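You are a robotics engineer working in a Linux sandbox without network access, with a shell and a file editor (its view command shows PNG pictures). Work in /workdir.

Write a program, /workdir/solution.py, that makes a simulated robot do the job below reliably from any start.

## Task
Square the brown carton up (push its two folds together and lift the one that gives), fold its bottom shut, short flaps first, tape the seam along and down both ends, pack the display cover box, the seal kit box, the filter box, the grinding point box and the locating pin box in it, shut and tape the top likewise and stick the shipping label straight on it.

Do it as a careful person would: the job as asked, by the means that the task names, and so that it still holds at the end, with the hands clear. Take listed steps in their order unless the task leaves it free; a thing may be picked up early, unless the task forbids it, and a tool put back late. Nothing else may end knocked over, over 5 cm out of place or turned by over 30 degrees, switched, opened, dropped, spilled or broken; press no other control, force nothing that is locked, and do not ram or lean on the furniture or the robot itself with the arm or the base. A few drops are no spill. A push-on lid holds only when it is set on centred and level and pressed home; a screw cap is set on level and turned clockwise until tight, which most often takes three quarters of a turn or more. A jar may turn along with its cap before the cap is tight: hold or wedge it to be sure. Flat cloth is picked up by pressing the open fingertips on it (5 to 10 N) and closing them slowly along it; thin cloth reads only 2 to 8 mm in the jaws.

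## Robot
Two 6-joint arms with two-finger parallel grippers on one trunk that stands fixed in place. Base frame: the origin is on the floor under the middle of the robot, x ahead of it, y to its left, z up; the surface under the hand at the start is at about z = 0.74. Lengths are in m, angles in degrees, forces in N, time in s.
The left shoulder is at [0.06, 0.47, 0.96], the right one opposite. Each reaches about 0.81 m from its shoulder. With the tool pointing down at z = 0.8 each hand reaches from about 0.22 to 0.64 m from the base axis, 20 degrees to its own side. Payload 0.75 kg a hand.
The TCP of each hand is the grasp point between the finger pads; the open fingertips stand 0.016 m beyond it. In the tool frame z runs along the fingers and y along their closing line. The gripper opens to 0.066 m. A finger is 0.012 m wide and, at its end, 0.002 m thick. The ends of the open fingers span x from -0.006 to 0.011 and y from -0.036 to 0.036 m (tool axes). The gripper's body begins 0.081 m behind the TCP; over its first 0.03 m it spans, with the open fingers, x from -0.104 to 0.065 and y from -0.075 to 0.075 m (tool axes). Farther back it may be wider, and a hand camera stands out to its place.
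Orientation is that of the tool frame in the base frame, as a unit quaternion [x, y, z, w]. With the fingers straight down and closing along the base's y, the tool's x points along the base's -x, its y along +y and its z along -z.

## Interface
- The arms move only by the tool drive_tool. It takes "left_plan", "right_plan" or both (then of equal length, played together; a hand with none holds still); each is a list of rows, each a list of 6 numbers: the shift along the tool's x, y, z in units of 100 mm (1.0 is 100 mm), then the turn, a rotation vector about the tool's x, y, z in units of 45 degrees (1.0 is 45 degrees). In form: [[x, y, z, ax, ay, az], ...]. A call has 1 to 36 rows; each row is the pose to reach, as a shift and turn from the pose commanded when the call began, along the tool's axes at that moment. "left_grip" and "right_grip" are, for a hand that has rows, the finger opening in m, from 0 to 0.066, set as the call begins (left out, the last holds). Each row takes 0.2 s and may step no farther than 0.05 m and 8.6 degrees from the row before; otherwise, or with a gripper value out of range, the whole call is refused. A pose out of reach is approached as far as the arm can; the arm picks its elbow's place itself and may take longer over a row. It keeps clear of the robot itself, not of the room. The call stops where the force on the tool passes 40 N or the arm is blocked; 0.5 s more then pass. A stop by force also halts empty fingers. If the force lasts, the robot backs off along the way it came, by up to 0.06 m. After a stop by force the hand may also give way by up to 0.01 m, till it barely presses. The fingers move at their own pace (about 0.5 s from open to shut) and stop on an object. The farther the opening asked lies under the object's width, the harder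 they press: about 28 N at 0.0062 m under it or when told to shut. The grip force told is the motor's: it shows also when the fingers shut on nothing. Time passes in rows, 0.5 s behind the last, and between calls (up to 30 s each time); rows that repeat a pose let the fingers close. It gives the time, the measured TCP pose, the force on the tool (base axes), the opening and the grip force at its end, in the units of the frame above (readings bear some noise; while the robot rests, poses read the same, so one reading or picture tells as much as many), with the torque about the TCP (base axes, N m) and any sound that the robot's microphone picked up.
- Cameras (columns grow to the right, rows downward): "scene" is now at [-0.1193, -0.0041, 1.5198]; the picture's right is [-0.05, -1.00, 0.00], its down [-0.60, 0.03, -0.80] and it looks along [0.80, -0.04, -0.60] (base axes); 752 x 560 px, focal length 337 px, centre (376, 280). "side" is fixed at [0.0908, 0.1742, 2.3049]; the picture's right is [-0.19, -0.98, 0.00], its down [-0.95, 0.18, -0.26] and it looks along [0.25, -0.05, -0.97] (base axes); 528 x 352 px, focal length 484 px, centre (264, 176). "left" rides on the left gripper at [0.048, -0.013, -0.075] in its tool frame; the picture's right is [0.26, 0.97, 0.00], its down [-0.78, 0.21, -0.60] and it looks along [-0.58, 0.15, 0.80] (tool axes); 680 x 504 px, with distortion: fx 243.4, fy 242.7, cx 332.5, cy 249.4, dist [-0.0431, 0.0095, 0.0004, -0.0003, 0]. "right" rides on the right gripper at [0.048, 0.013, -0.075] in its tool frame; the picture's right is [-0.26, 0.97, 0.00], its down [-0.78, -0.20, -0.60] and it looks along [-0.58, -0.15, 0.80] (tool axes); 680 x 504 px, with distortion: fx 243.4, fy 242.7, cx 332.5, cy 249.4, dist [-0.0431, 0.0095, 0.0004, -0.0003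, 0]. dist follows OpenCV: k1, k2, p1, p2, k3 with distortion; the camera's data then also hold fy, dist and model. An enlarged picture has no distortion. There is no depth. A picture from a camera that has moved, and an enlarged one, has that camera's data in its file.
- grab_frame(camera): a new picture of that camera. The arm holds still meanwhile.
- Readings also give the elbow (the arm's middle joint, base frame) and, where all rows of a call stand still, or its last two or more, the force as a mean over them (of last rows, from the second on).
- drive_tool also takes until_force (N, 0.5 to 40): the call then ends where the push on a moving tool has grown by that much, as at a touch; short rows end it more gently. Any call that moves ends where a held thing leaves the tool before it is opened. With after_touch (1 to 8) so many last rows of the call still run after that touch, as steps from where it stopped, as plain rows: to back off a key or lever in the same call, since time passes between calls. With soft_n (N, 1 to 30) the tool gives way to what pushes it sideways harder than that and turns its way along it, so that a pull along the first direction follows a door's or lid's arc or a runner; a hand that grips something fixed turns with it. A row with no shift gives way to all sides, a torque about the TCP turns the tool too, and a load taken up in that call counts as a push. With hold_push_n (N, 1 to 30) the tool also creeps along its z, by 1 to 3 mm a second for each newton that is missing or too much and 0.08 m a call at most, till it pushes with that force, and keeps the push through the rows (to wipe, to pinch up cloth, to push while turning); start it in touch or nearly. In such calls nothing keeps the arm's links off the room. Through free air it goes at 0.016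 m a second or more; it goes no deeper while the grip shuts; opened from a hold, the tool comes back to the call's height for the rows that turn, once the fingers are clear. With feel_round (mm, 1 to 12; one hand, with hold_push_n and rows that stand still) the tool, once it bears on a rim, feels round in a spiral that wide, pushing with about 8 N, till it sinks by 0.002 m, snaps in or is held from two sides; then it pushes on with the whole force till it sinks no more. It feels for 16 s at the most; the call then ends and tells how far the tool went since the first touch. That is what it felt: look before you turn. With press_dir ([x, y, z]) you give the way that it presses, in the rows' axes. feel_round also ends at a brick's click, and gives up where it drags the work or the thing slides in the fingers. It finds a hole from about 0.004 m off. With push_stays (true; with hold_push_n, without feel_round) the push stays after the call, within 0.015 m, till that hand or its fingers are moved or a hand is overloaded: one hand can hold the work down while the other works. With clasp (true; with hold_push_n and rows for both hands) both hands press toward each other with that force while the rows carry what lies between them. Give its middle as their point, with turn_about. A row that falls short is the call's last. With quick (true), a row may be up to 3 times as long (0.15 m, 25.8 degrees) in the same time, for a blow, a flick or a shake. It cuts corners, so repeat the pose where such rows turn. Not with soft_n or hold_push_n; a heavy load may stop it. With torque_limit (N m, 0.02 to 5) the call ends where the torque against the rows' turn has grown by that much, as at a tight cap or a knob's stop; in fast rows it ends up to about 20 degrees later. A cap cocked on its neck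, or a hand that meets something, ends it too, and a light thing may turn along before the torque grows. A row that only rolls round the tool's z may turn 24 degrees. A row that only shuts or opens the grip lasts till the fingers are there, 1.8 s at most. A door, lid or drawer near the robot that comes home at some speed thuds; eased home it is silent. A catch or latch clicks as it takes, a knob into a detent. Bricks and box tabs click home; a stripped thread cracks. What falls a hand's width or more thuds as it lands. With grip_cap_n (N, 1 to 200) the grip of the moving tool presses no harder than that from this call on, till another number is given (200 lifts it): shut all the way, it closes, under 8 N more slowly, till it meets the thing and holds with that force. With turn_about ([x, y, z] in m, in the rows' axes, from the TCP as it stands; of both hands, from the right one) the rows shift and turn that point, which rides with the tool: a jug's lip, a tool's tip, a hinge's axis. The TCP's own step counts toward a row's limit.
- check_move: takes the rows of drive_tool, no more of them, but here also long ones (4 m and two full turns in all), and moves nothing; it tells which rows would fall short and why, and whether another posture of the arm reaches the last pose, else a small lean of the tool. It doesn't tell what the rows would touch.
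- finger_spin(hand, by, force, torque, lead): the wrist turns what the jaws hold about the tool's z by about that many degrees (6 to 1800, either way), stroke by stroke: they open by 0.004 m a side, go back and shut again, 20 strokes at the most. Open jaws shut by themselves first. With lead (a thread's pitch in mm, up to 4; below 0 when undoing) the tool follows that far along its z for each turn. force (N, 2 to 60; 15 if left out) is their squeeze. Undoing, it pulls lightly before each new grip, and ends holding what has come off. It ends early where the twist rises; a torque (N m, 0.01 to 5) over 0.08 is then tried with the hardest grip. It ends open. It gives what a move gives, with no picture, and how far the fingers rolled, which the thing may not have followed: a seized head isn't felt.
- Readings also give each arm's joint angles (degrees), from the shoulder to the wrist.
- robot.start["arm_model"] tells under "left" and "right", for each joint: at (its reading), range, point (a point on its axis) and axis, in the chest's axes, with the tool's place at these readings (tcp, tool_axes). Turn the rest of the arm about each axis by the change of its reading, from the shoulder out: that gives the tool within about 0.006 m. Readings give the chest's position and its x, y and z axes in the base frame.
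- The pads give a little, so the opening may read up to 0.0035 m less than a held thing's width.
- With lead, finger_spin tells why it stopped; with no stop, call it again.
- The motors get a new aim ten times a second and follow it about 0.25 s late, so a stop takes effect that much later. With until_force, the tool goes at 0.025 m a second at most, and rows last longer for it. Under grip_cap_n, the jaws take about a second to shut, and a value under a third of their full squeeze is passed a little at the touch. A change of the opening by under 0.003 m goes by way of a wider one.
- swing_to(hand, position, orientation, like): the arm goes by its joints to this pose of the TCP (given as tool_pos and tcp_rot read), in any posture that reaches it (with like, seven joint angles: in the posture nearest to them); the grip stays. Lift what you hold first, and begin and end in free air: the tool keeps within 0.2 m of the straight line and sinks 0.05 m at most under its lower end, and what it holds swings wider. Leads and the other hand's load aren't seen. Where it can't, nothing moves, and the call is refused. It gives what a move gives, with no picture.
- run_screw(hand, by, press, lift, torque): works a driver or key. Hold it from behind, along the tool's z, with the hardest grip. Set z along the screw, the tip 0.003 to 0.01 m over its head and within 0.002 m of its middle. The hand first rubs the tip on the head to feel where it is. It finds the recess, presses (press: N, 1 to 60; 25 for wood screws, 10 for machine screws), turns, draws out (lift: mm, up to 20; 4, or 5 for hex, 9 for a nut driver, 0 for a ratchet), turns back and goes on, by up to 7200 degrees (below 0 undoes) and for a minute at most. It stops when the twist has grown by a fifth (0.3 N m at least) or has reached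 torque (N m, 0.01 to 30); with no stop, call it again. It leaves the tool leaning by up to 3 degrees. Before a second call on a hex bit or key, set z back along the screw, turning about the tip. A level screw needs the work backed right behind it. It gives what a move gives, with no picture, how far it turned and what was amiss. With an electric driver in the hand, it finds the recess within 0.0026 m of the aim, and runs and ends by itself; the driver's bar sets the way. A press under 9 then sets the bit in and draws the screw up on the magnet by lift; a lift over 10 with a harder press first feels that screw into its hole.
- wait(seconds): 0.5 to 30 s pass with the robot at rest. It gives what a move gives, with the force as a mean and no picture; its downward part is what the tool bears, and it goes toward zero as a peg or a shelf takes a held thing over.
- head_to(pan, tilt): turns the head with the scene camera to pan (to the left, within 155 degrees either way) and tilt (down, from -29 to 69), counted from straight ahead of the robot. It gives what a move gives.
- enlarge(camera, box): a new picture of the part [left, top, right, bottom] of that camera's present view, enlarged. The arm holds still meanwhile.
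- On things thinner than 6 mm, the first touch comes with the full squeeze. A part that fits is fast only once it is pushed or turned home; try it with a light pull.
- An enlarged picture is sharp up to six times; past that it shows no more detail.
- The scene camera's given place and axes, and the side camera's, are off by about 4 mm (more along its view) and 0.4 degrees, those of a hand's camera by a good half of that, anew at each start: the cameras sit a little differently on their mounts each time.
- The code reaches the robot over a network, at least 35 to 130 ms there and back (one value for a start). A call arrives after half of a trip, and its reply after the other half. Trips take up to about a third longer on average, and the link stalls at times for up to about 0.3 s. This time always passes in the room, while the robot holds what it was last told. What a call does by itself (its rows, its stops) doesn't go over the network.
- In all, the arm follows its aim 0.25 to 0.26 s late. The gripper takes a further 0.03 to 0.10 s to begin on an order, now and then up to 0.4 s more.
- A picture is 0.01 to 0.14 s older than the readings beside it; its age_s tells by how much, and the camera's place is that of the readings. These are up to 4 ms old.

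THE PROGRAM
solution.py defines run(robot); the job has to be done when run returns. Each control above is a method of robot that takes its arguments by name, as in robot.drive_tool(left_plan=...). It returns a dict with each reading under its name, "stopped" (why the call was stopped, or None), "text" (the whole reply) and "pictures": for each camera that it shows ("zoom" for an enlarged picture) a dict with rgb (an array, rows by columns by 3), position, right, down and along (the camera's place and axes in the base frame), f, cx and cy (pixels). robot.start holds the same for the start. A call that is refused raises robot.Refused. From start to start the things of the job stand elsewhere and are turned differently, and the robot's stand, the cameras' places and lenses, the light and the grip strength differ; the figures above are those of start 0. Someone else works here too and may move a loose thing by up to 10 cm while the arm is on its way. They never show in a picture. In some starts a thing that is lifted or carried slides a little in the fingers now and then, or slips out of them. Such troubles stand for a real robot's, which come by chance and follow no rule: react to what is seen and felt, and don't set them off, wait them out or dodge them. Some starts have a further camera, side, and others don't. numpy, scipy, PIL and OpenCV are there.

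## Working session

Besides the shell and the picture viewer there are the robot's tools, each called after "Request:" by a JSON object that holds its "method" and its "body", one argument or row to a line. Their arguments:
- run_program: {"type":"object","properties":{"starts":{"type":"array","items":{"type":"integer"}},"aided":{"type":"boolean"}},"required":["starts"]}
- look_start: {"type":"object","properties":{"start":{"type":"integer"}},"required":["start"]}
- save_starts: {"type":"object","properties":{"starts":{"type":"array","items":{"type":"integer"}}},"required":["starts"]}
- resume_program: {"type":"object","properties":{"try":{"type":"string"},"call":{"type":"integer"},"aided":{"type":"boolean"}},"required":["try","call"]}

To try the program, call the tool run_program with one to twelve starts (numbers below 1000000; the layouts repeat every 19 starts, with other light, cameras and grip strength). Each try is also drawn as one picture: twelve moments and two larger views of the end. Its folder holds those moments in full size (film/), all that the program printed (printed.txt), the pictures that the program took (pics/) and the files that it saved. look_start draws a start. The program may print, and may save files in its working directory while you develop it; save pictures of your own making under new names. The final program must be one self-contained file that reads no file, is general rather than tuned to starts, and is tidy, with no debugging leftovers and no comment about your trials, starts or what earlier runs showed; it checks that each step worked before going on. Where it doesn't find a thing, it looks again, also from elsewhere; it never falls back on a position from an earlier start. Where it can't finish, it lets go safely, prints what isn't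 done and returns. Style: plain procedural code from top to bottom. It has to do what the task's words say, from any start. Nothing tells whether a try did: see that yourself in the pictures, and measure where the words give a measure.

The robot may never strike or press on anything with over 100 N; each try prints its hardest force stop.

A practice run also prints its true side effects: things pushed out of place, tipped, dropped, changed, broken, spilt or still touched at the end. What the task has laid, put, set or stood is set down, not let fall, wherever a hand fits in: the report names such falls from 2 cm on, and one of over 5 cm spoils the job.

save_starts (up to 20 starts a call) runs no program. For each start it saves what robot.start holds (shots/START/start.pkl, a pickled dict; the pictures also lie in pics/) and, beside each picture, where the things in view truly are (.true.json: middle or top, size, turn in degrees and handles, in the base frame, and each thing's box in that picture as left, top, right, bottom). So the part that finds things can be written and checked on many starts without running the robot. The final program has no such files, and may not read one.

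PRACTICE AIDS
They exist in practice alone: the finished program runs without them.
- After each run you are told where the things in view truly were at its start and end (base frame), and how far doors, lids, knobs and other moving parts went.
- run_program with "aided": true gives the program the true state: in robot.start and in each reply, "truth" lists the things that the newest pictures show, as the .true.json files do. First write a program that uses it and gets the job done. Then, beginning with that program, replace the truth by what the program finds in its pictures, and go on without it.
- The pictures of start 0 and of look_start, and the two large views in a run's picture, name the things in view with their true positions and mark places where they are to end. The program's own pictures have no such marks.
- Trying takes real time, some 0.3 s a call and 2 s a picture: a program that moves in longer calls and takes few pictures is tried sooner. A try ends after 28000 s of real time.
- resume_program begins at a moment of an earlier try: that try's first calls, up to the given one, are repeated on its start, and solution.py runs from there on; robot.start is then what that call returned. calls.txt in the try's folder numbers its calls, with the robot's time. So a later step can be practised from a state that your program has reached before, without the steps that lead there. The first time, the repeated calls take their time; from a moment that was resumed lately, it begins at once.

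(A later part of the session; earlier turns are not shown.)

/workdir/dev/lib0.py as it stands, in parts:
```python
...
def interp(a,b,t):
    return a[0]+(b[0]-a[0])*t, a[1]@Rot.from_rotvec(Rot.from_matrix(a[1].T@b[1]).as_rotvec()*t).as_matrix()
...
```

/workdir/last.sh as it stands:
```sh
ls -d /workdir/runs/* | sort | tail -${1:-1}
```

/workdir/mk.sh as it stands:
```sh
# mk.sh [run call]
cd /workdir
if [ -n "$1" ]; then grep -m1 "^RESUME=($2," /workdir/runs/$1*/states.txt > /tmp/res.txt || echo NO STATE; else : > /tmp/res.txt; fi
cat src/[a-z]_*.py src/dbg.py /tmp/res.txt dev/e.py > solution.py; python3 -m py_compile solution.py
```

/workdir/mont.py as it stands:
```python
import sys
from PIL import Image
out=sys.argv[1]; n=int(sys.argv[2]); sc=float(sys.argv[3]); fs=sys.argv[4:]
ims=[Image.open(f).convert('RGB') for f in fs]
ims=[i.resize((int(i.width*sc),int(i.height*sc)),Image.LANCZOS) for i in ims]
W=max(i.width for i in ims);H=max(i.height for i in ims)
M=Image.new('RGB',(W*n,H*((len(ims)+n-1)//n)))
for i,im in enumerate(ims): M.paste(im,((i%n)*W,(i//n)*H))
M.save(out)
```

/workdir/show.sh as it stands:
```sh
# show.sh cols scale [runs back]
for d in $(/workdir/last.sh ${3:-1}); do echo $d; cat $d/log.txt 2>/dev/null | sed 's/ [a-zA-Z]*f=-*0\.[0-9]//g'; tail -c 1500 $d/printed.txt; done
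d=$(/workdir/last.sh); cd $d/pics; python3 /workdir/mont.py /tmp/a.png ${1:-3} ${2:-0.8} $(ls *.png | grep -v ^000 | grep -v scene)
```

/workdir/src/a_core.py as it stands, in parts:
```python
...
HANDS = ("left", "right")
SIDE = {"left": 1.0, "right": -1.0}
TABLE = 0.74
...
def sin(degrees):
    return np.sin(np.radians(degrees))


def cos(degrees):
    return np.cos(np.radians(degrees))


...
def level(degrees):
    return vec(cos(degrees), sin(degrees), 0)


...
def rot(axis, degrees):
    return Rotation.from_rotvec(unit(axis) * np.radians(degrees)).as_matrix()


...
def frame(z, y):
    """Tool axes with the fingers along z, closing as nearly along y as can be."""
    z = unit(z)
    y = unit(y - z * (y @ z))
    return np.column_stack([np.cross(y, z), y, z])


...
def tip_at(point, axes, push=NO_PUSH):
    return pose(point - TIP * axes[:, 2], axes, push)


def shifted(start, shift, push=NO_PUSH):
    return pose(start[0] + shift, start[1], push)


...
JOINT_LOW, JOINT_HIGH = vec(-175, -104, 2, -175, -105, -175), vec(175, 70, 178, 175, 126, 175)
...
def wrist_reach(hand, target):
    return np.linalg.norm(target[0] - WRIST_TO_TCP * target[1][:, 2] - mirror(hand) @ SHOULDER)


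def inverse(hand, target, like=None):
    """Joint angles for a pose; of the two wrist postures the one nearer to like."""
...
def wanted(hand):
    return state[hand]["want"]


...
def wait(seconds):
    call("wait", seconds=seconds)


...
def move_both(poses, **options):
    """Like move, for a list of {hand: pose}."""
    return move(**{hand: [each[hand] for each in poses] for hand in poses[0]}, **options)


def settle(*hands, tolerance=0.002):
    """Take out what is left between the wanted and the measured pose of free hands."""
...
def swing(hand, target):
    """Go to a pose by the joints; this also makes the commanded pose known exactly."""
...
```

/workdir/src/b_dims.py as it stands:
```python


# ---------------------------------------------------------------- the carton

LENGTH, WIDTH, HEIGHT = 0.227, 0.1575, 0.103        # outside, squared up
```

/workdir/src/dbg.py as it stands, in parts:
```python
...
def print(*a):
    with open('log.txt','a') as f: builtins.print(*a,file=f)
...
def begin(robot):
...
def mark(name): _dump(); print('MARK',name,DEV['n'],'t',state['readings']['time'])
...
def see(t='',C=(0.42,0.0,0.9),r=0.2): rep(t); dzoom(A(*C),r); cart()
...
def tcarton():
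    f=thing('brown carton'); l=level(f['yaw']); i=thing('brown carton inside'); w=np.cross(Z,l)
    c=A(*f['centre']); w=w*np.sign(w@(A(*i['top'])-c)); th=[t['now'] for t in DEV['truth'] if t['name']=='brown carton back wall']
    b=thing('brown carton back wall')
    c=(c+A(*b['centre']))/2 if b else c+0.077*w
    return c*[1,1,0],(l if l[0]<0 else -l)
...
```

View /tmp/a.png

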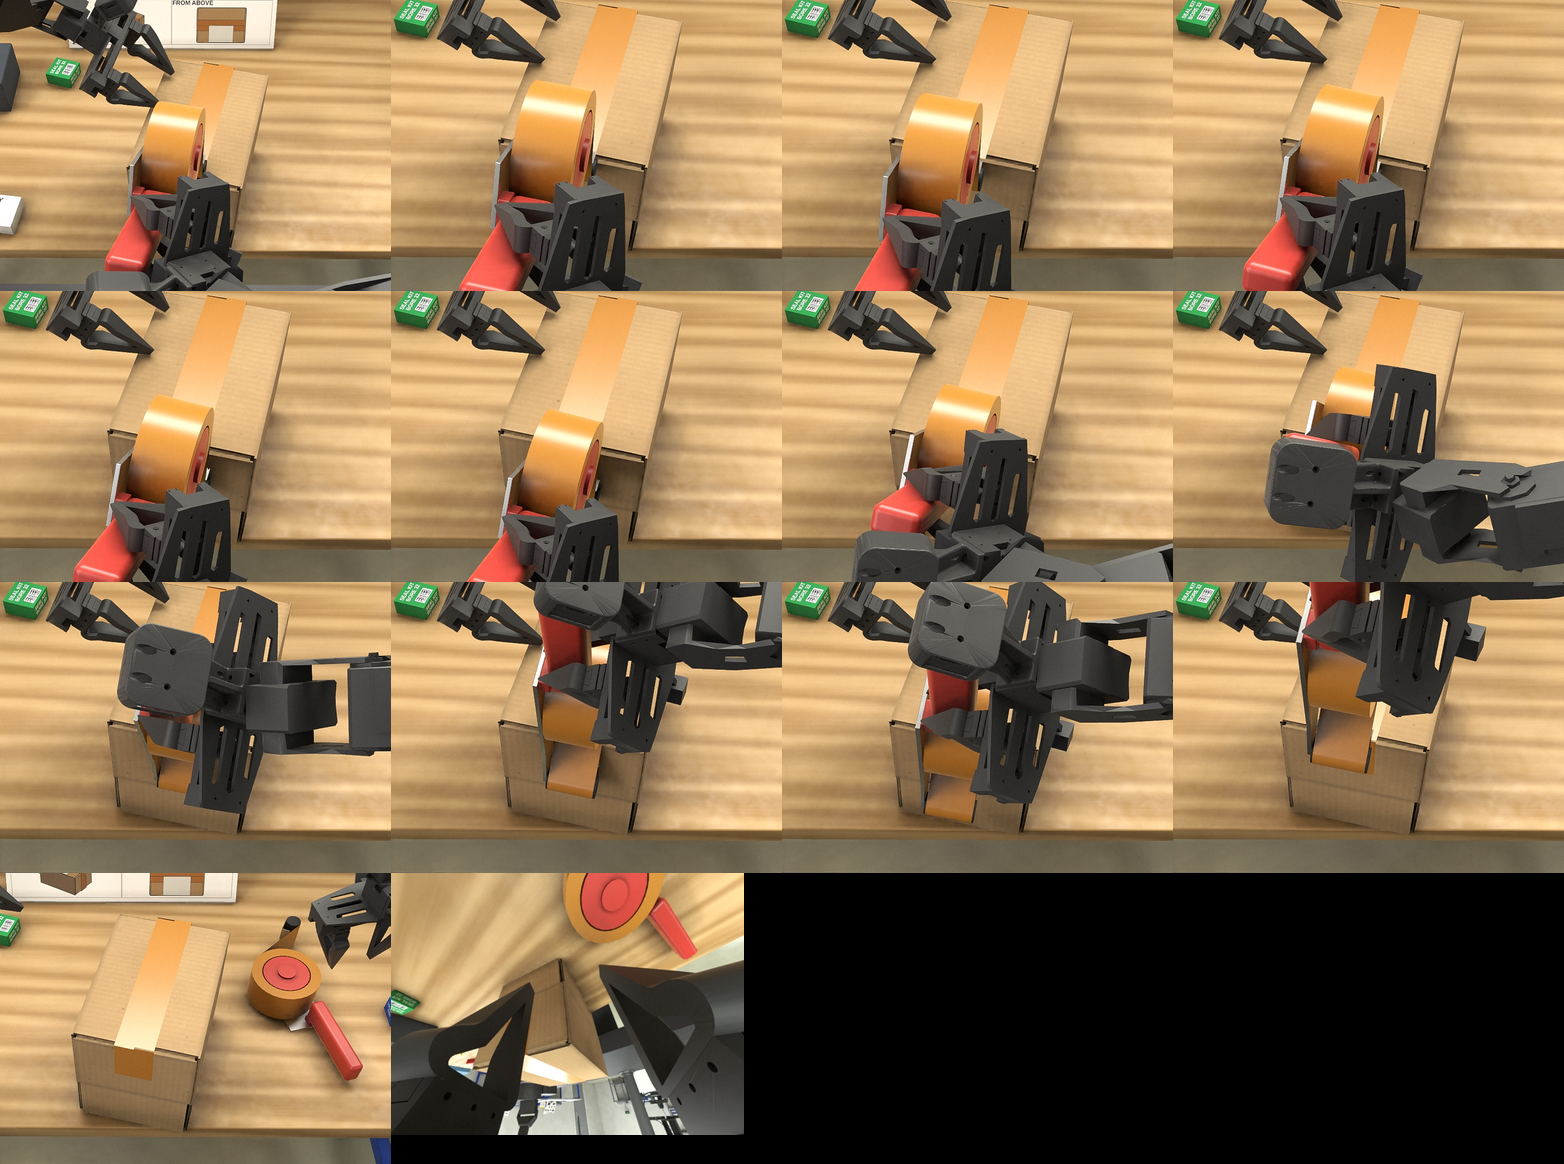

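```bash
cd /workdir/runs/041_start2/pics; ls | tail -6; python3 - <<'E'
from PIL import Image
import glob
z=sorted(glob.glob('*_zoom.png'))[-1]; r=sorted(glob.glob('*_right.png'))[-1]
a=Image.open(z).convert('RGB'); b=Image.open(r).convert('RGB').crop((200,130,480,430)).resize((700,750),Image.LANCZOS)
M=Image.new('RGB',(1452,750)); M.paste(a,(0,0)); M.paste(b,(752,0)); M.save('/tmp/a.png')
E
```

```text
195_zoom.json
195_zoom.png
202_zoom.json
202_zoom.png
204_right.json
204_right.png
```

View /tmp/a.png

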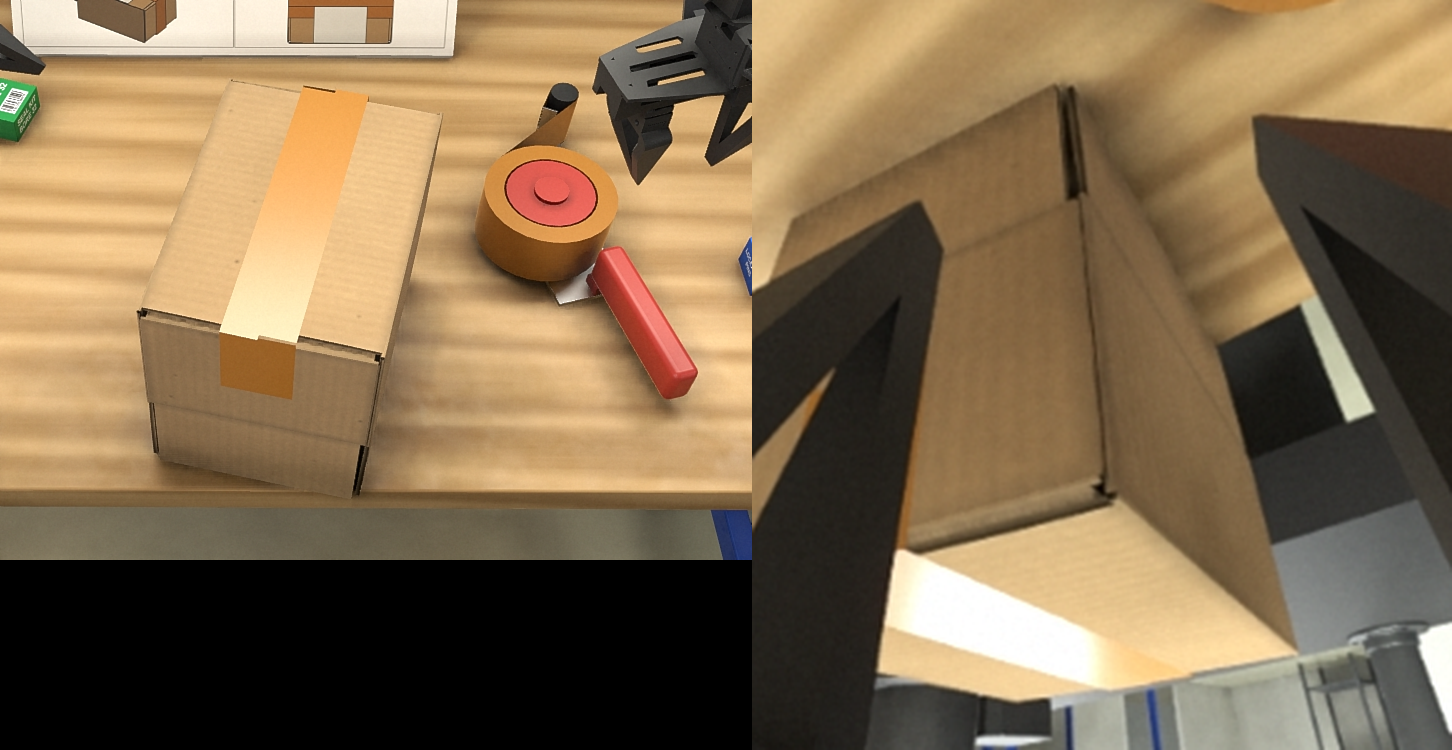

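```bash
cd /workdir
for r in 021 024 025; do echo "== $r"; sed -n '/^def run(robot)/,$p' runs/${r}_start2/solution.py | cut -c1-250; done; grep -n -A12 "def clamp_pose\|def flap_pose" dev/kin.py | cut -c1-220
```

```text
== 021
def run(robot):
    robot=init(robot)
    x=0.465
    RR=rot(X,30)@D; RL=rot(X,-35)@D
    sw('right',tip([x,-0.14,0.88],RR)); sw('left',tip([x,0.25,0.88],RL)); head(0,55)
    move(left=S['cmd']['left'],right=S['cmd']['right'],left_grip=0,right_grip=0.03)
    off={'left':A(0,0,0.003),'right':A(0,0,0.004)}
    goto(right=tip([x,-0.136,0.77],RR),left=tip([x,0.246,0.76],RL),n=1); brief('over')
    C=A(0.44,0.03,0.82)
    P={}; R={'left':RL,'right':RR}
    def go(F,n=2,tag='',see=True,u=None,**kw):
        if u is None: u=unit(P['left']-P['right'])
        for i in range(n):
            r=move(**{h:loaded(h,tip(P[h],R[h]),F*u*(1 if h=='right' else -1),off[h]) for h in P},step=0.015,**kw)
            for h in P: off[h]+=(P[h]-tipof(h))*A(0.5,0,0.5)*(F>10)
        brief('%s F%d'%(tag,F))
        if see: zoom(C,0.2); cart()
    def at(a,ax,ay,tilt,w,left=True):
        R['right']=rot(X,tilt)@D; z=R['right'][:,2]; y=R['right'][:,1]
        c=A(ax,ay-0.22-0.15*np.cos(np.radians(a)),0.7435+0.15*np.sin(np.radians(a)))
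        if a<30: P['right']=c+0.006*z+(w/2-0.0035)*y
        else:
            d1=A(0,1,0); d2=A(0,np.cos(np.radians(a)),-np.sin(np.radians(a)))
            n1=Z; n2=A(0,-np.sin(np.radians(a)),-np.cos(np.radians(a)))
            v=np.linalg.solve([n1[1:],n2[1:]],[0.0035-w/2*y@n1,0.0035+w/2*y@n2]); P['right']=c+A(0,*v)
        if left: P['left']=A(ax,ay+0.003,0.742)
        else: P.pop('left',None)
    at(2,x,0.235,30,0.03); go(0,2,see=False); go(10,1,see=False); go(22,2); mark('pinch')
    for a in (8,14,22): at(a,x,0.235,30,0.03); go(22,1,a,a>15)
    at(45,0.45,0.21,35,0.02); go(10,1,45,right_grip=0.02)
    at(65,0.43,0.16,42,0.02); go(6,1,65)
    at(82,0.41,0.11,45,0.02); go(6,1,82); mark('up')
    down=lambda a:A(0,np.cos(np.radians(a)),-np.sin(np.radians(a)))
    go(8,1,82,u=down(82)*0+A(0,0.1,-1),see=False) if 0 else None
    at(85,0.41,0.11,45,0.02,False); go(8,1,85,False,u=down(85))
    rel('left',A(0,0.05,0.2))
    for top in (100,120):
        for a in (90,100,110,120):
            if a<=top: at(a,0.41,0.11,45,0.02,False); go(8,1,a,a==top,u=down(a))
        mark(top)
        for a in (top-15,top-30): at(a,0.41,0.11,45,0.02,False); go(4,1,a,False,u=down(a))
        P['right']+=A(0,-0.012,0.012); go(0,1,'off',u=Z)
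        at(a,0.41,0.11,45,0.02,False); go(4,1,a,False,u=down(a))
    P['right']+=A(0,-0.03,0.03); go(0,1,'off',u=Z)
    note(robot.wait(seconds=20)); zoom(C,0.22); cart()
    mark('end')
== 024
def run(robot):
    robot=init(robot)
    C=A(0.44,0.03,0.82)
    def see(t=''): brief(t); zoom(C,0.2); cart()
    a0=114
    f=lambda a:A(0,-0.15*np.cos(np.radians(a)),0.15*np.sin(np.radians(a)))
    def to(a):
        nonlocal a0
        p,R=S['cmd']['right']; move(right=[(p+f(t)-f(a0),R) for t in np.linspace(a0,a,2+int(abs(a-a0)/6))[1:]]); a0=a
    for a in (126,138,150): to(a); see(a)
    mark('over')
    for a in (130,110,90): to(a); see(a)
    rel('right',A(0,-0.012,0.02)); see('off')
    rel('right',A(0,-0.04,0.03)); see('off'); mark('end')
== 025
def run(robot):
    robot=init(robot)
    C=A(0.44,0.03,0.85)
    def see(t=''): brief(t); zoom(C,0.22); cart()
    a0=137
    f=lambda a:A(0,-0.15*np.cos(np.radians(a)),0.15*np.sin(np.radians(a)))
    def to(a):
        nonlocal a0
        p,R=S['cmd']['right']; move(right=[(p+f(t)-f(a0),R) for t in np.linspace(a0,a,2+int(abs(a-a0)/6))[1:]]); a0=a
    rel('right',A(0,-0.01,0.008)); brief()
    note(robot.wait(seconds=10))
    to(95); see()
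    rel('right',A(0,-0.04,0.04)); see('off')
    t=thing('brown carton'); Cc=A(*t['centre'])+0.0765*Z; l=-rot(Z,t['yaw'])@X; w=np.cross(l,Z)
    Cc=Cc-0.02*w
    H=('left','right')
    P=lambda C,l,e,b,sq:{h:clamp_pose(h,C,l,e,b,sq) for h in H}
    for h,p in P(Cc,l,w,30,0).items(): print(h,p[1].round(2),ik(h,p))
    g=P(Cc+0.08*Z,l,w,30,-0.04)
    for h in H: sw(h,g[h])
    goto(**P(Cc,l,w,30,-0.015),left_grip=0.04,right_grip=0.04); see('pre'); mark('pre')
    off={h:S['cmd'][h][0]-P(Cc,l,w,30,-0.015)[h][0] for h in H}; print(off)
    def L(C,l,e,b,F=6):
        return {h:loaded(h,p,F*l*(-1 if h=='left' else 1),off[h]*Z) for h,p in P(C,l,e,b,0).items()}
    def path(ws,**kw): return move(**{h:[w[h] for w in ws] for h in H},**kw)
    path([L(Cc,l,w,30)],step=0.008); see('clamped')
    Cm=A(0.41,0.0,0.94)
    path([L(Cm,Y,X,30)],step=0.02); see('up')
    path([L(Cm,Y,rot(Y,a)@X,30*np.cos(np.radians(a))) for a in range(10,91,10)]); see('turned'); rep()
    path([L(A(0.41,0,0.887),Y,-Z,0)],step=0.01); see('down')
    path([L(A(0.41,0,0.887),Y,-Z,0,-8)],step=0.01); both(0.03*Y,-0.03*Y); see('free'); truth()
    mark('end')
49:def clamp_pose(h,Cc,l,e,beta,squeeze=0.0):
50-    """tips on the short wall, in a line along e; l points to the left end"""
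51-    s=1 if h=='left' else -1
52-    R=frame(-s*l,y=s*e)
53-    R=R@rot(Y,beta)
54-    lead=max(-0.006*R[:,0]@(-s*l),0.011*R[:,0]@(-s*l))
55-    return tip(Cc+s*l*(0.1135+lead-squeeze),R)
56-H=('left','right')
57-def path(ws,**kw): return move(**{h:[w[h] for w in ws] for h in ws[0]},**kw)
58-def see(t='',C=(0.42,0.0,0.9),r=0.2): brief(t); zoom(A(*C),r); cart()
59-def box():
60-    t=thing('brown carton inside'); l=-rot(Z,t['yaw'])@X
61-    return A(*t['top'][:2],0.0),l
--
82:def flap_pose(h,Cc,out,half,a,r=0.05,tilt=45,gap=0.0,up=0.006,along=0.0):
83-    """closed tip on the outside of a flap; out = outward normal of its wall"""
84-    s=1 if h=='left' else -1; e=np.cross(s*out,Z); c,sn=np.cos(np.radians(a)),np.sin(np.radians(a))
85-    R=rot(e,-s*tilt)@frame(-Z,y=s*out)
86-    return tip(Cc+out*half+r*(c*Z-sn*out)+(c*out+sn*Z)*(0.0055+gap)+up*Z+(0.008+along)*e,R)
87-def gun_cal():
88-    h,G=gun_true('cal'); p,R=meas('right')
89-    S['gun']=(R.T@(h+G@ROLLER-p),R.T@G)
90-def gun_tool(Pr,t,al):
91-    r,G=S['gun']; R=gunframe(t,al)@G.T; return Pr-R@r,R
92-def gun_off(T):
93-    c=S['cmd']['right']; m=meas('right'); S['goff']=(c[0]-m[0],c[1]@m[1].T)
94-def gun_cmd(Pr,t,al):
```

```bash
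cd /workdir; for r in 018 028 030; do echo "== $r"; sed -n '/^def run(robot)/,$p' runs/${r}_start2/solution.py | cut -c1-250; done; grep -h -B1 -A8 "^def fold\|^def sq\|^def pinch" runs/02[1-5]_start2/solution.py | head -60 | cut -c1-220; cat dev/util.py | cut -c1-200
```

```text
== 018
def run(robot):
    robot=init(robot)
    x=0.465
    RR=rot(X,25)@D; RL=rot(X,-35)@D
    sw('right',tip([x,-0.15,0.88],RR)); sw('left',tip([x,0.25,0.88],RL)); head(3,55)
    move(left=S['cmd']['left'],right=S['cmd']['right'],left_grip=0,right_grip=0)
    goto(right=tip([x,-0.148,0.76],RR),left=tip([x,0.246,0.76],RL),n=2); brief('over')
    C=A(x,0.05,0.8)
    off={h:np.zeros(3) for h in ('left','right')}
    P={'left':A(x,0.237,0.742),'right':A(x,-0.137,0.749)}; R={'left':RL,'right':RR}
    def go(F,n=2,tag='',see=True):
        u=unit(P['left']-P['right'])
        for i in range(n):
            r=move(**{h:loaded(h,tip(P[h],R[h]),F*u*(1 if h=='right' else -1),off[h]) for h in P},step=0.01)
            for h in P: off[h]+=(P[h]-tipof(h))*A(0.5,0,0.5)
        brief('%s F%d'%(tag,F))
        if see: zoom(C,0.22); cart()
    go(0,3,see=False); go(6,see=False); go(12,see=False); mark('pinch')
    arc=lambda a,r=0.148:A(x,0.015-r*np.cos(np.radians(a))-0.004,0.7435+r*np.sin(np.radians(a)))
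    for a in (6,12,20): P['right']=arc(a); go(12,1,a)
    R['left']=rot(X,-48)@D; R['right']=rot(X,45)@D
    P['right']=arc(40);go(8,1,40,False)
    for top in (60,90,102):
        for a in (60,75,90,102):
            if a<=top: P['right']=arc(a); go(5,1,a,a==top)
        mark(top)
        for a in (top-15,top-30,top-50): P['right']=arc(a); go(0,1,a)
        note(robot.wait(seconds=10)); zoom(C,0.22); cart()
    mark('end')
== 028
def run(robot):
    robot=init(robot)
    Cc=A(0.4095,0.0065,0.913); l=unit(A(0.017,0.223,0)); w=np.cross(l,Z)
    def P(a,r=0.045,tilt=45,out=0.0,up=0.006):
        o={}
        for h,s in (('left',1),('right',-1)):
            d=np.cos(np.radians(a))*Z-s*l*np.sin(np.radians(a)); n=s*l*np.cos(np.radians(a))+Z*np.sin(np.radians(a))
            R=rot(w,-s*tilt)@frame(-Z,y=l)
            o[h]=tip(Cc+s*l*0.11+r*d+n*(0.0055+out)+up*Z+0.008*w,R)
        return o
    g=P(0,out=0.05)
    both(0.03*Y+0.1*Z,-0.03*Y+0.1*Z,left_grip=0,right_grip=0)
    path([g])
    path([P(a,tilt=np.interp(a,[0,60,155],[45,40,8]),r=np.interp(a,[90,155],[0.045,0.042]),up=np.interp(a,[0,100],[0.006,0.002])) for a in (0,20,40,60,80,100,115,130,145,155)],step=0.015); see(155)
    note(robot.wait(seconds=15))
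    both(0.15*Z+0.02*Y,0.15*Z-0.02*Y); see('back'); mark('short')
    C,l=box(); w=np.cross(l,Z); print(C,l)
    move(left=(A(0.35,0.25,1.05),D))
    R=rot(w,15)@frame(-Z,y=w); G=C-w*0.073+0.98*Z
    goto(right=(G+0.06*Z,R),right_grip=0.04); goto(right=(G,R)); grip('right',0); see('grip'); rep('','right')
    yaw=np.degrees(np.arctan2(l[1],l[0])); turn=180-yaw; T=A(0.39,-0.04,0)
    p0,R0=S['cmd']['right']
    move(right=[(C+(T-C)*k+rot(Z,turn*k)@(p0-C),rot(Z,turn*k)@R0) for k in np.linspace(0,1,13)[1:]]); see('turned'); rep('','right')
    grip('right',0.04); rel('right',[0,-0.0,0.06]); see('off'); mark('yawed')
    C,l=box(); w=np.cross(l,Z); print(C,l)
    if w[1]<0: w=-w
    l=np.cross(w,Z); Cc=C+0.917*Z
    def Q(a,r=0.05,tilt=45,out=0.0,up=0.006):
        o={}
        for h,s in (('left',1),('right',-1)):
            d=np.cos(np.radians(a))*Z-s*w*np.sin(np.radians(a)); n=s*w*np.cos(np.radians(a))+Z*np.sin(np.radians(a))
            R=rot(l,-s*tilt)@frame(-Z,y=w)
            o[h]=tip(Cc+s*w*0.075+r*d+n*(0.0055+out)+up*Z+0.008*l,R)
        return o
    g=Q(0,out=0.04)
    path([{h:(g[h][0]+0.09*Z,g[h][1]) for h in H},g],left_grip=0,right_grip=0); see('pre')
    path([Q(a,up=np.interp(a,[0,90],[0.006,0.0])) for a in range(0,91,15)],step=0.015); see(90)
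    both(-0.005*Z,-0.005*Z); see(); note(robot.wait(seconds=30))
    both(0.07*Z+0.04*Y,0.07*Z-0.04*Y); see('back'); mark('long')
== 030
def run(robot):
    robot=init(robot)
    C,l=A(0.409,0.007,0),A(0.0698,0.9976,0); w=np.cross(l,Z)
    move(left=(A(0.35,0.25,1.05),D))
    R=rot(w,15)@frame(-Z,y=w); G=C-w*0.073+0.98*Z
    move(right=(G+0.07*Z,R),right_grip=0.04); goto(right=(G,R)); grip('right',0)
    yaw=np.degrees(np.arctan2(l[1],l[0])); turn=165-yaw; T=A(0.40,-0.05,0)
    p0,R0=S['cmd']['right']; p0=p0-0.012*Z
    move(right=[(C+(T-C)*k+rot(Z,turn*k)@(p0-C),rot(Z,turn*k)@R0) for k in np.linspace(0,1,13)[1:]])
    grip('right',0.04); rel('right',[0,-0.0,0.07]); see('off'); mark('yawed')
    C,t=box(); w=np.cross(Z,-t); Cc=C+0.917*Z
    Q=lambda a,**k:{'left':flap_pose('left',Cc,w,0.075,a,**k),'right':flap_pose('right',Cc,-w,0.075,a,**k)}
    g=Q(0,gap=0.04)
    path([{h:(g[h][0]+0.09*Z,g[h][1]) for h in H},g],left_grip=0,right_grip=0)
    path([Q(a,up=np.interp(a,[0,90],[0.006,0.0])) for a in range(0,91,15)],step=0.015); see(90)
    C,t=box(); w=np.cross(Z,-t); C=C+0.921*Z
    RL=aim(np.degrees(np.arctan2(-t[1],-t[0]))-40,50); PL=C+0.075*t
    rel('left',0.05*Z+0.02*w)
    goto(left=tip(PL+0.05*Z+0.02*w,RL),left_grip=0.066)
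    off=S['cmd']['left'][0]-tip(PL+0.05*Z+0.02*w,RL)[0]
    move(left=loaded('left',tip(PL,RL),-12*Z,off),step=0.015); see('press',(0.42,-0.08,0.9),0.25)
    rel('right',0.1*Z-0.1*Y); mark('pressed')
    u=rot(Z,10)@X; v=np.cross(Z,u); Hh=A(0.4,-0.309,0.769)
    R=frame(-Z,y=v); P=Hh+u*0.045+A(0,0,-0.005)
    goto(right=(P+Z*0.07,R),right_grip=0.05); goto(right=(P,R),n=2)
    grip('right',0); rep('grip','right'); S['holding']=True
    p=S['cmd']['right'][0]; N=p+u*0.197
    move(right=[(N+rot(v,a)@(p-N)*(1+a/1500),R) for a in range(0,36,5)],step=0.02); rep('up','right')
    rel('right',[-0.03,0,0.1],step=0.02); zoom(A(0.5,-0.28,0.92),0.2); gun_true('lifted'); mark('lifted')
    p=S['cmd']['right'][0]
    move(right=(p+0.06*Z,rot(Z,-100)@D),step=0.02)
    C,t=box() if thing('brown carton inside') else (C*[1,1,0],t); print(C,t)
    T=gun_pose(C-0.16*t+0.88*Z,t,90,50,A(0.035,0,-0.008))
    move(right=(T[0]-0.15*Y,T[1]),step=0.02)
    goto(right=T,step=0.02); rep('pre','right'); zoom(A(0.5,-0.05,0.98),0.2); gun_true('pre'); cart(); print(box()); mark('pre')
import numpy as np, json, cv2
from PIL import Image
def load(path):
    d=json.load(open(path[:-4]+'.json'))
    d={k:(np.array(v) if isinstance(v,list) else v) for k,v in d.items()}
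    d['rgb']=np.array(Image.open(path).convert('RGB')); return d
def proj(pic,P):
    d=np.asarray(P,float)-pic['position']
    u,v,w=d@pic['right'],d@pic['down'],d@pic['along']
    x,y=u/w,v/w
    if 'dist' in pic:
        k1,k2,p1,p2,k3=pic['dist']; r2=x*x+y*y; g=1+k1*r2+k2*r2*r2
        x,y=x*g+2*p1*x*y+p2*(r2+2*x*x),y*g+p1*(r2+2*y*y)+2*p2*x*y
    return np.stack([pic['cx']+pic['f']*x,pic['cy']+pic.get('fy',pic['f'])*y],-1)
def ray(pic,u,v):
    return pic['along']+pic['right']*(u-pic['cx'])/pic['f']+pic['down']*(v-pic['cy'])/pic['f']
def onz(pic,u,v,z):
    d=ray(pic,u,v); return pic['position']+d*(z-pic['position'][2])/d[2]
def topview(pic,x0,x1,y0,y1,z,res,grid=0.02):
    xs=np.arange(x1,x0,-res); ys=np.arange(y1,y0,-res)
    P=np.stack(np.broadcast_arrays(xs[:,None],ys[None,:],z),-1)
    uv=proj(pic,P).astype(np.float32)-0.5
    im=cv2.remap(pic['rgb'],uv[...,0],uv[...,1],cv2.INTER_LINEAR)
    if grid:
        o=im.copy()
        for x in np.arange(np.ceil(x0/grid)*grid,x1,grid):
            r=int(round((x1-x)/res)); cv2.line(o,(0,r),(im.shape[1],r),(0,255,255),1); cv2.putText(im,'%.2f'%x,(0,r),0,0.4,(0,0,0));cv2.putText(o,'%.2f'%x,(0,r),0,0.4,(0,0,0))
        for y in np.arange(np.ceil(y0/grid)*grid,y1,grid):
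            c=int(round((y1-y)/res)); cv2.line(o,(c,0),(c,im.shape[0]),(0,255,255),1); cv2.putText(im,'%.2f'%y,(c-15,10),0,0.35,(0,0,0));cv2.putText(o,'%.2f'%y,(c-15,10),0,0.35,(0,0,0))
        im=cv2.addWeighted(im,0.7,o,0.3,0)
    return im
```

```bash
cd /workdir; cat > dev/chk.py <<'E'
import glob
src=''.join(open(f).read() for f in sorted(glob.glob('/workdir/src/[a-z]_*.py')))
exec(src)
np.set_printoptions(precision=3, suppress=True, linewidth=200)
A=vec
def chk(tag,hand,poses,like=None):
    Q=[];R=[]
    for p in poses:
        like=inverse(hand,p,like); Q.append(like); R.append(wrist_reach(hand,p))
    Q=np.array(Q); bad=(Q<JOINT_LOW).any() or (Q>JOINT_HIGH).any() or max(R)>0.59 or (len(Q)>1 and abs(np.diff(Q,axis=0)).max()>60)
    print(tag,hand[0],'BAD' if bad else 'ok ','reach %.3f..%.3f'%(min(R),max(R)),' '.join('%d..%d'%(a,b) for a,b in zip(Q.min(0),Q.max(0))))
E
cat > src/d_turn.py <<'E'


# ---------------------------------------------------------------- turning the carton between both hands

CLAMP_OPENING, CLAMP_FORCE = 0.05, 7


def clamp(centre, across, half, line, lift, force=0.0, gap=0.0):
    """Both hands' open fingertips on opposite walls, set in a row along line, wrists raised by lift."""
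    poses = {}
    for hand in HANDS:
        inward = -SIDE[hand] * across
        axes = frame(inward, SIDE[hand] * line)
        axes = axes @ rot(Y, lift)
        lead = max(edge * axes[:, 0] @ inward for edge in (-0.006, 0.011))
        poses[hand] = tip_at(centre - inward * (half + lead + gap), axes, force * inward)
    return poses


def take_between(hold):
    """Come down on both sides and close in; hold gives the poses for a force and a gap."""
    apart = hold(0, 0.025)
    for hand in HANDS:
        swing(hand, shifted(apart[hand], 0.1 * Z))
    move_both([apart], left_grip=CLAMP_OPENING, right_grip=CLAMP_OPENING)
    settle(*HANDS)
    return move_both([hold(0, 0), hold(CLAMP_FORCE, 0)], step=0.008)


def release_between(hold):
    move_both([hold(0, 0), hold(0, 0.03)], step=0.01)
    move_both([{hand: shifted(wanted(hand), 0.14 * Z + 0.04 * SIDE[hand] * Y) for hand in HANDS}])


def turn_over(centre, along, goal, goal_along):
    """From standing on its open top flaps to standing on its taped bottom."""
    def hold(place, along, angle, force, gap=0.0):
        across = np.cross(Z, along)
        return clamp(place, across, WIDTH / 2, rot(across, FLIP * angle) @ along * LINE, LIFT * 28 * cos(angle), force, gap)

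    off_middle = 0.022
    start, end = centre + (TABLE + LONG_FLAP + HEIGHT / 2 - off_middle) * Z, goal + (TABLE + HEIGHT / 2 + off_middle) * Z
    air = (centre + goal) / 2 + (TABLE + 0.19) * Z
    take_between(lambda force, gap: hold(start, along, 0, force, gap))
    move_both([hold(start + 0.04 * Z, along, 0, CLAMP_FORCE)]
              + [hold(air, goal_along, angle, CLAMP_FORCE) for angle in range(0, 181, 10)]
              + [hold(end + 0.015 * Z, goal_along, 180, CLAMP_FORCE)], step=0.02)
    see('air')
    move_both([hold(end - 0.003 * Z, goal_along, 180, CLAMP_FORCE)], step=0.006)
    see('down')
    release_between(lambda force, gap: hold(end - 0.003 * Z, goal_along, 180, force, gap))
E
cat >> src/b_dims.py <<'E'
LONG_FLAP, SHORT_FLAP, CARD = 0.076, 0.066, 0.0035
E
cat > /tmp/t.py <<'E'
exec(open('/workdir/dev/chk.py').read())
for C in (A(0.38,-0.04,0),A(0.43,-0.04,0)):
  for LINE in (1,-1):
    for FLIP in (1,-1):
      al=level(-15); ac=np.cross(Z,al)
      p=clamp(C+0.93*Z,ac,WIDTH/2,al*LINE,28)
      LIFT=1 if p['left'][1][2,2]<0 else -1
      P=[clamp(C+0.93*Z,ac,WIDTH/2,rot(ac,FLIP*a)@al*LINE,LIFT*28*cos(a)) for a in range(0,181,10)]
      for h in HANDS: chk('%s line %d flip %d lift %d xz_end %.1f'%(C[0],LINE,FLIP,LIFT,P[-1][h][1][2,0]),h,[p[h] for p in P])
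E
python3 /tmp/t.py
```

```text
0.38 line 1 flip 1 lift 1 xz_end 0.9 l ok  reach 0.409..0.509 28..33 26..45 76..106 70..107 53..84 -112..67
0.38 line 1 flip 1 lift 1 xz_end 0.9 r ok  reach 0.257..0.331 25..40 5..24 125..140 97..154 33..75 -131..47
0.38 line 1 flip -1 lift 1 xz_end 0.9 l BAD reach 0.409..0.509 28..33 26..45 77..106 70..107 53..84 -174..171
0.38 line 1 flip -1 lift 1 xz_end 0.9 r BAD reach 0.259..0.330 25..40 5..24 125..140 97..154 33..75 -170..168
0.38 line -1 flip 1 lift -1 xz_end -0.9 l BAD reach 0.409..0.509 28..33 26..45 77..106 70..107 53..84 -174..171
0.38 line -1 flip 1 lift -1 xz_end -0.9 r BAD reach 0.259..0.330 25..40 5..24 125..140 97..154 33..75 -170..168
0.38 line -1 flip -1 lift -1 xz_end -0.9 l ok  reach 0.409..0.509 28..33 26..45 76..106 70..107 53..84 -112..67
0.38 line -1 flip -1 lift -1 xz_end -0.9 r ok  reach 0.257..0.331 25..40 5..24 125..140 97..154 33..75 -131..47
0.43 line 1 flip 1 lift 1 xz_end 0.9 l ok  reach 0.452..0.553 26..29 33..53 59..94 67..102 56..87 -106..72
0.43 line 1 flip 1 lift 1 xz_end 0.9 r ok  reach 0.297..0.376 22..34 11..28 114..132 91..145 34..73 -125..54
0.43 line 1 flip -1 lift 1 xz_end 0.9 l BAD reach 0.452..0.553 26..29 33..53 59..94 67..102 55..87 -167..178
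0.43 line 1 flip -1 lift 1 xz_end 0.9 r BAD reach 0.298..0.375 21..34 11..28 114..132 91..145 34..73 -162..176
0.43 line -1 flip 1 lift -1 xz_end -0.9 l BAD reach 0.452..0.553 26..29 33..53 59..94 67..102 55..87 -167..178
0.43 line -1 flip 1 lift -1 xz_end -0.9 r BAD reach 0.298..0.375 21..34 11..28 114..132 91..145 34..73 -162..176
0.43 line -1 flip -1 lift -1 xz_end -0.9 l ok  reach 0.452..0.553 26..29 33..53 59..94 67..102 56..87 -106..72
0.43 line -1 flip -1 lift -1 xz_end -0.9 r ok  reach 0.297..0.376 22..34 11..28 114..132 91..145 34..73 -125..54
```

```bash
cd /workdir; sed -i 's/rot(across, FLIP \* angle) @ along \* LINE, LIFT \* 28 \* cos(angle)/rot(across, -angle) @ -along, -28 * cos(angle)/' src/d_turn.py
cat > src/e_flaps.py <<'E'


# ---------------------------------------------------------------- flaps
# A flap's angle is 0 upright, 90 shut, and below 0 opened outward.

def flap_point(hinge, out, angle, radius, clearance):
    """A point at radius along a flap, by clearance off its outer face."""
    return hinge + radius * (cos(angle) * Z - sin(angle) * out) + clearance * (cos(angle) * out + sin(angle) * Z)


def leaning(out, tilt, line):
    """Fingers down, closing along line, with the wrist tilted toward out."""
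    return rot(np.cross(Z, out), tilt) @ frame(-Z, line)


def spread_long_flaps(centre, along):
    across = np.cross(Z, along)
    hinge_height = TABLE + HEIGHT - CARD / 2

    def both(angle, radius, clearance, tilt, up=0.0):
        poses = {}
        for hand in HANDS:
            out = SIDE[hand] * across
            hinge = centre + out * (WIDTH - CARD) / 2 + (hinge_height + up) * Z
            poses[hand] = tip_at(flap_point(hinge, out, angle, radius, clearance), leaning(out, tilt, across))
        return poses

    move_both([both(0, 0.06, -0.035, 32, 0.08)], left_grip=0, right_grip=0)
    move_both([both(0, 0.06, -0.035, 32)]); settle(*HANDS); see('in')
    move_both([both(angle, 0.055, -0.006, np.interp(angle, [-60, 0], [15, 32])) for angle in range(0, -121, -15)], step=0.015)
    see('spread')
    wait(5)
    move_both([both(angle, 0.055, -0.006, 15) for angle in (-90, -60, -40)] + [both(-40, 0.055, -0.006, 15, 0.12)])
E
cat > dev/e.py <<'E'
def run(robot):
    begin(robot); C=A(0.3975,-0.038,0); al=level(-15)
    turn_over(C,al,A(0.39,-0.04,0),al); see('flipped',(0.4,-0.04,0.85)); mark('flipped')
    C,t=tcarton(); print(C,t)
    spread_long_flaps(C,-t); see('off',(0.4,-0.04,0.85)); mark('spread')
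E
./mk.sh 041 165
```

```text
(no output)
```

Request:
{"method": "resume_program", "body": {
  "try": "041_start2",
  "call": 165,
  "aided": true
}}

```text
start 2: the program crashed; ended at 226 s after 12 calls; force stops 0; side effects: none; picture: runs/042_start2/film.png
truly, at the start (base frame, m): brown carton middle [0.465, 0.125, 0.742], turned -90.0 degrees; display cover box middle [0.344, 0.31, 0.752], turned -98.0 degrees; brown carton inside top [0.42, 0.125, 0.818], turned -90.0 degrees; seal kit box middle [0.67, 0.221, 0.752], turned -18.0 degrees; filter box middle [0.489, 0.428, 0.758], turned -147.0 degrees; grinding point box middle [0.357, 0.568, 0.751], turned 152.0 degrees; locating pin box middle [0.484, -0.443, 0.754], turned -180.0 degrees; shipping label middle [0.6, 0.37, 0.815], turned -90.0 degrees; brown carton back bottom flap middle [0.376, -0.025, 0.751], turned to 0.0 degrees (shut 90.0, open 0.0); brown carton back wall middle [0.465, -0.025, 0.751], turned to 178.0 degrees (shut 90.0, open 0.0); brown carton front bottom flap middle [0.376, 0.125, 0.742], turned to 0.0 degrees (shut 90.0, open 0.0); brown carton left bottom flap middle [0.38, 0.16, 0.748], turned to 0.0 degrees (shut 90.0, open 0.0); brown carton left wall middle [0.465, 0.16, 0.748], turned to 2.0 degrees (shut 90.0, open 0.0); brown carton back top flap middle [0.554, -0.025, 0.751], turned to 0.0 degrees (shut 90.0, open 0.0); label feeder middle [0.626, 0.37, 0.777], turned -90.0 degrees; brown carton front top flap middle [0.554, 0.125, 0.742], turned to 0.0 degrees (shut 90.0, open 0.0)
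truly, at the end (base frame, m): brown carton middle [0.361, -0.105, 0.792], turned 159.0 degrees; display cover box middle [0.344, 0.31, 0.752], turned -98.0 degrees; seal kit box middle [0.67, 0.221, 0.752], turned -18.0 degrees; filter box middle [0.489, 0.428, 0.758], turned -147.0 degrees; grinding point box middle [0.357, 0.568, 0.751], turned 152.0 degrees; locating pin box middle [0.484, -0.443, 0.754], turned -180.0 degrees; shipping label middle [0.6, 0.37, 0.815], turned -90.0 degrees; brown carton back top flap middle [0.419, 0.037, 0.881], turned to -0.4 degrees (shut 90.0, open 0.0); brown carton front top flap middle [0.361, -0.105, 0.881], turned to 1.0 degrees (shut 90.0, open 0.0); brown carton back wall middle [0.419, 0.037, 0.792], turned to 88.6 degrees (shut 90.0, open 0.0); brown carton right top flap middle [0.286, 0.005, 0.877], turned to -0.0 degrees (shut 90.0, open 0.0); brown carton left top flap middle [0.495, -0.074, 0.877], turned to -0.0 degrees (shut 90.0, open 0.0); brown carton front bottom flap middle [0.375, -0.07, 0.742], turned to 90.2 degrees (shut 90.0, open 0.0); brown carton right wall middle [0.286, 0.006, 0.792], turned to 91.4 degrees (shut 90.0, open 0.0); brown carton left wall middle [0.495, -0.074, 0.792], turned to 91.4 degrees (shut 90.0, open 0.0); brown carton back bottom flap middle [0.406, 0.001, 0.742], turned to 90.2 degrees (shut 90.0, open 0.0)
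truly, parts that move: brown carton back bottom flap turns from 90 (shut) to 0 (open) degrees: 0 at the start, 0 to 90.3 on the way, 90.2 at the end; brown carton back wall turns from 90 (shut) to 0 (open) degrees: 178 at the start, 88.6 to 178 on the way, 88.6 at the end; brown carton front bottom flap turns from 90 (shut) to 0 (open) degrees: 0 at the start, 0 to 90.3 on the way, 90.2 at the end; brown carton left bottom flap turns from 90 (shut) to 0 (open) degrees: 0 at the start, 0 to 90 on the way, 89.9 at the end; brown carton left wall turns from 90 (shut) to 0 (open) degrees: 2 at the start, 2 to 91.4 on the way, 91.4 at the end; brown carton back top flap turns from 90 (shut) to 0 (open) degrees: 0 at the start, -0.5 to 0 on the way, -0.4 at the end; brown carton front top flap turns from 90 (shut) to 0 (open) degrees: 0 at the start, 0 to 1.1 on the way, 1 at the end; brown carton right bottom flap turns from 90 (shut) to 0 (open) degrees: 90.4 at the start, 89.9 to 90.4 on the way, 89.9 at the end
Traceback (most recent call last):
  File "solution.py", line 606, in run
    C,t=tcarton(); print(C,t)
        ~~~~~~~^^
  File "solution.py", line 593, in tcarton
    c=A(*f['centre']); w=w*np.sign(w@(A(*i['top'])-c)); th=[t['now'] for t in DEV['truth'] if t['name']=='brown carton back wall']
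                                         ~^^^^^^^
TypeError: 'NoneType' object is not subscriptable
```

```bash
cd /workdir; ./show.sh 3 0.62 | cut -c1-170
```

```text
/workdir/runs/042_start2
air l tip [0.408 0.042 0.824] err [-3.  3. -5.] rot [ 0.8  0.2 -1. ] F [-2. 12.  2.] w 0.0502 q [  32.   44.   89.   77.   60. -126.]
air r tip [ 0.381 -0.129  0.828] err [ 12. -10.  -1.] rot [-0.4  0.2 -2.3] F [ -1. -11.   3.] w 0.0502 q [  31.   26.  130.  124.   45. -157.]
 C=([0.358, -0.105, 0.798], 158.0, 88) Fbf=90.2 Ftf=1.0 bbf=90.2 bw=88.6 lbf=89.9 lw=91.4 rbf=89.9 rw=91.4
down l tip [0.409 0.042 0.81 ] err [-2.  3. -1.] rot [ 0.1  0.2 -0.9] F [-7. 18.  7.] w 0.0504 q [  31.   46.   89.   79.   60. -128.]
down r tip [ 0.385 -0.127  0.819] err [16. -8.  8.] rot [ 1.  -0.7 -2.5] F [ -7. -19.  13.] w 0.0499 q [  31.   29.  129.  127.   48. -161.]
 C=([0.361, -0.106, 0.792], 159.0, 90) Fbf=90.2 Ftf=1.0 bbf=90.2 bw=88.6 lbf=89.9 lw=91.4 rbf=89.9 rw=91.4
flipped l tip [0.419 0.107 0.95 ] err [ 0. -1. -1.] rot [ 0.  -0.  -0.2] F [ 0. -1. -4.] w 0.0497 q [  24.   26.   94.   69.   70. -114.]
flipped r tip [ 0.362 -0.188  0.952] err [1. 0. 2.] rot [ 0.2 -0.2 -0.2] F [ 0.  0. -3.] w 0.0497 q [  21.   -1.  135.   92.   45. -126.]
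 C=([0.361, -0.105, 0.792], 159.0, 90) Fbf=90.2 Ftf=1.0 bbf=90.2 bw=88.6 lw=91.4 rw=91.4
MARK flipped 177 t 226.2
Traceback (most recent call last):
  File "solution.py", line 606, in run
    C,t=tcarton(); print(C,t)
        ~~~~~~~^^
  File "solution.py", line 593, in tcarton
    c=A(*f['centre']); w=w*np.sign(w@(A(*i['top'])-c)); th=[t['now'] for t in DEV['truth'] if t['name']=='brown carton back wall']
                                         ~^^^^^^^
TypeError: 'NoneType' object is not subscriptable
```

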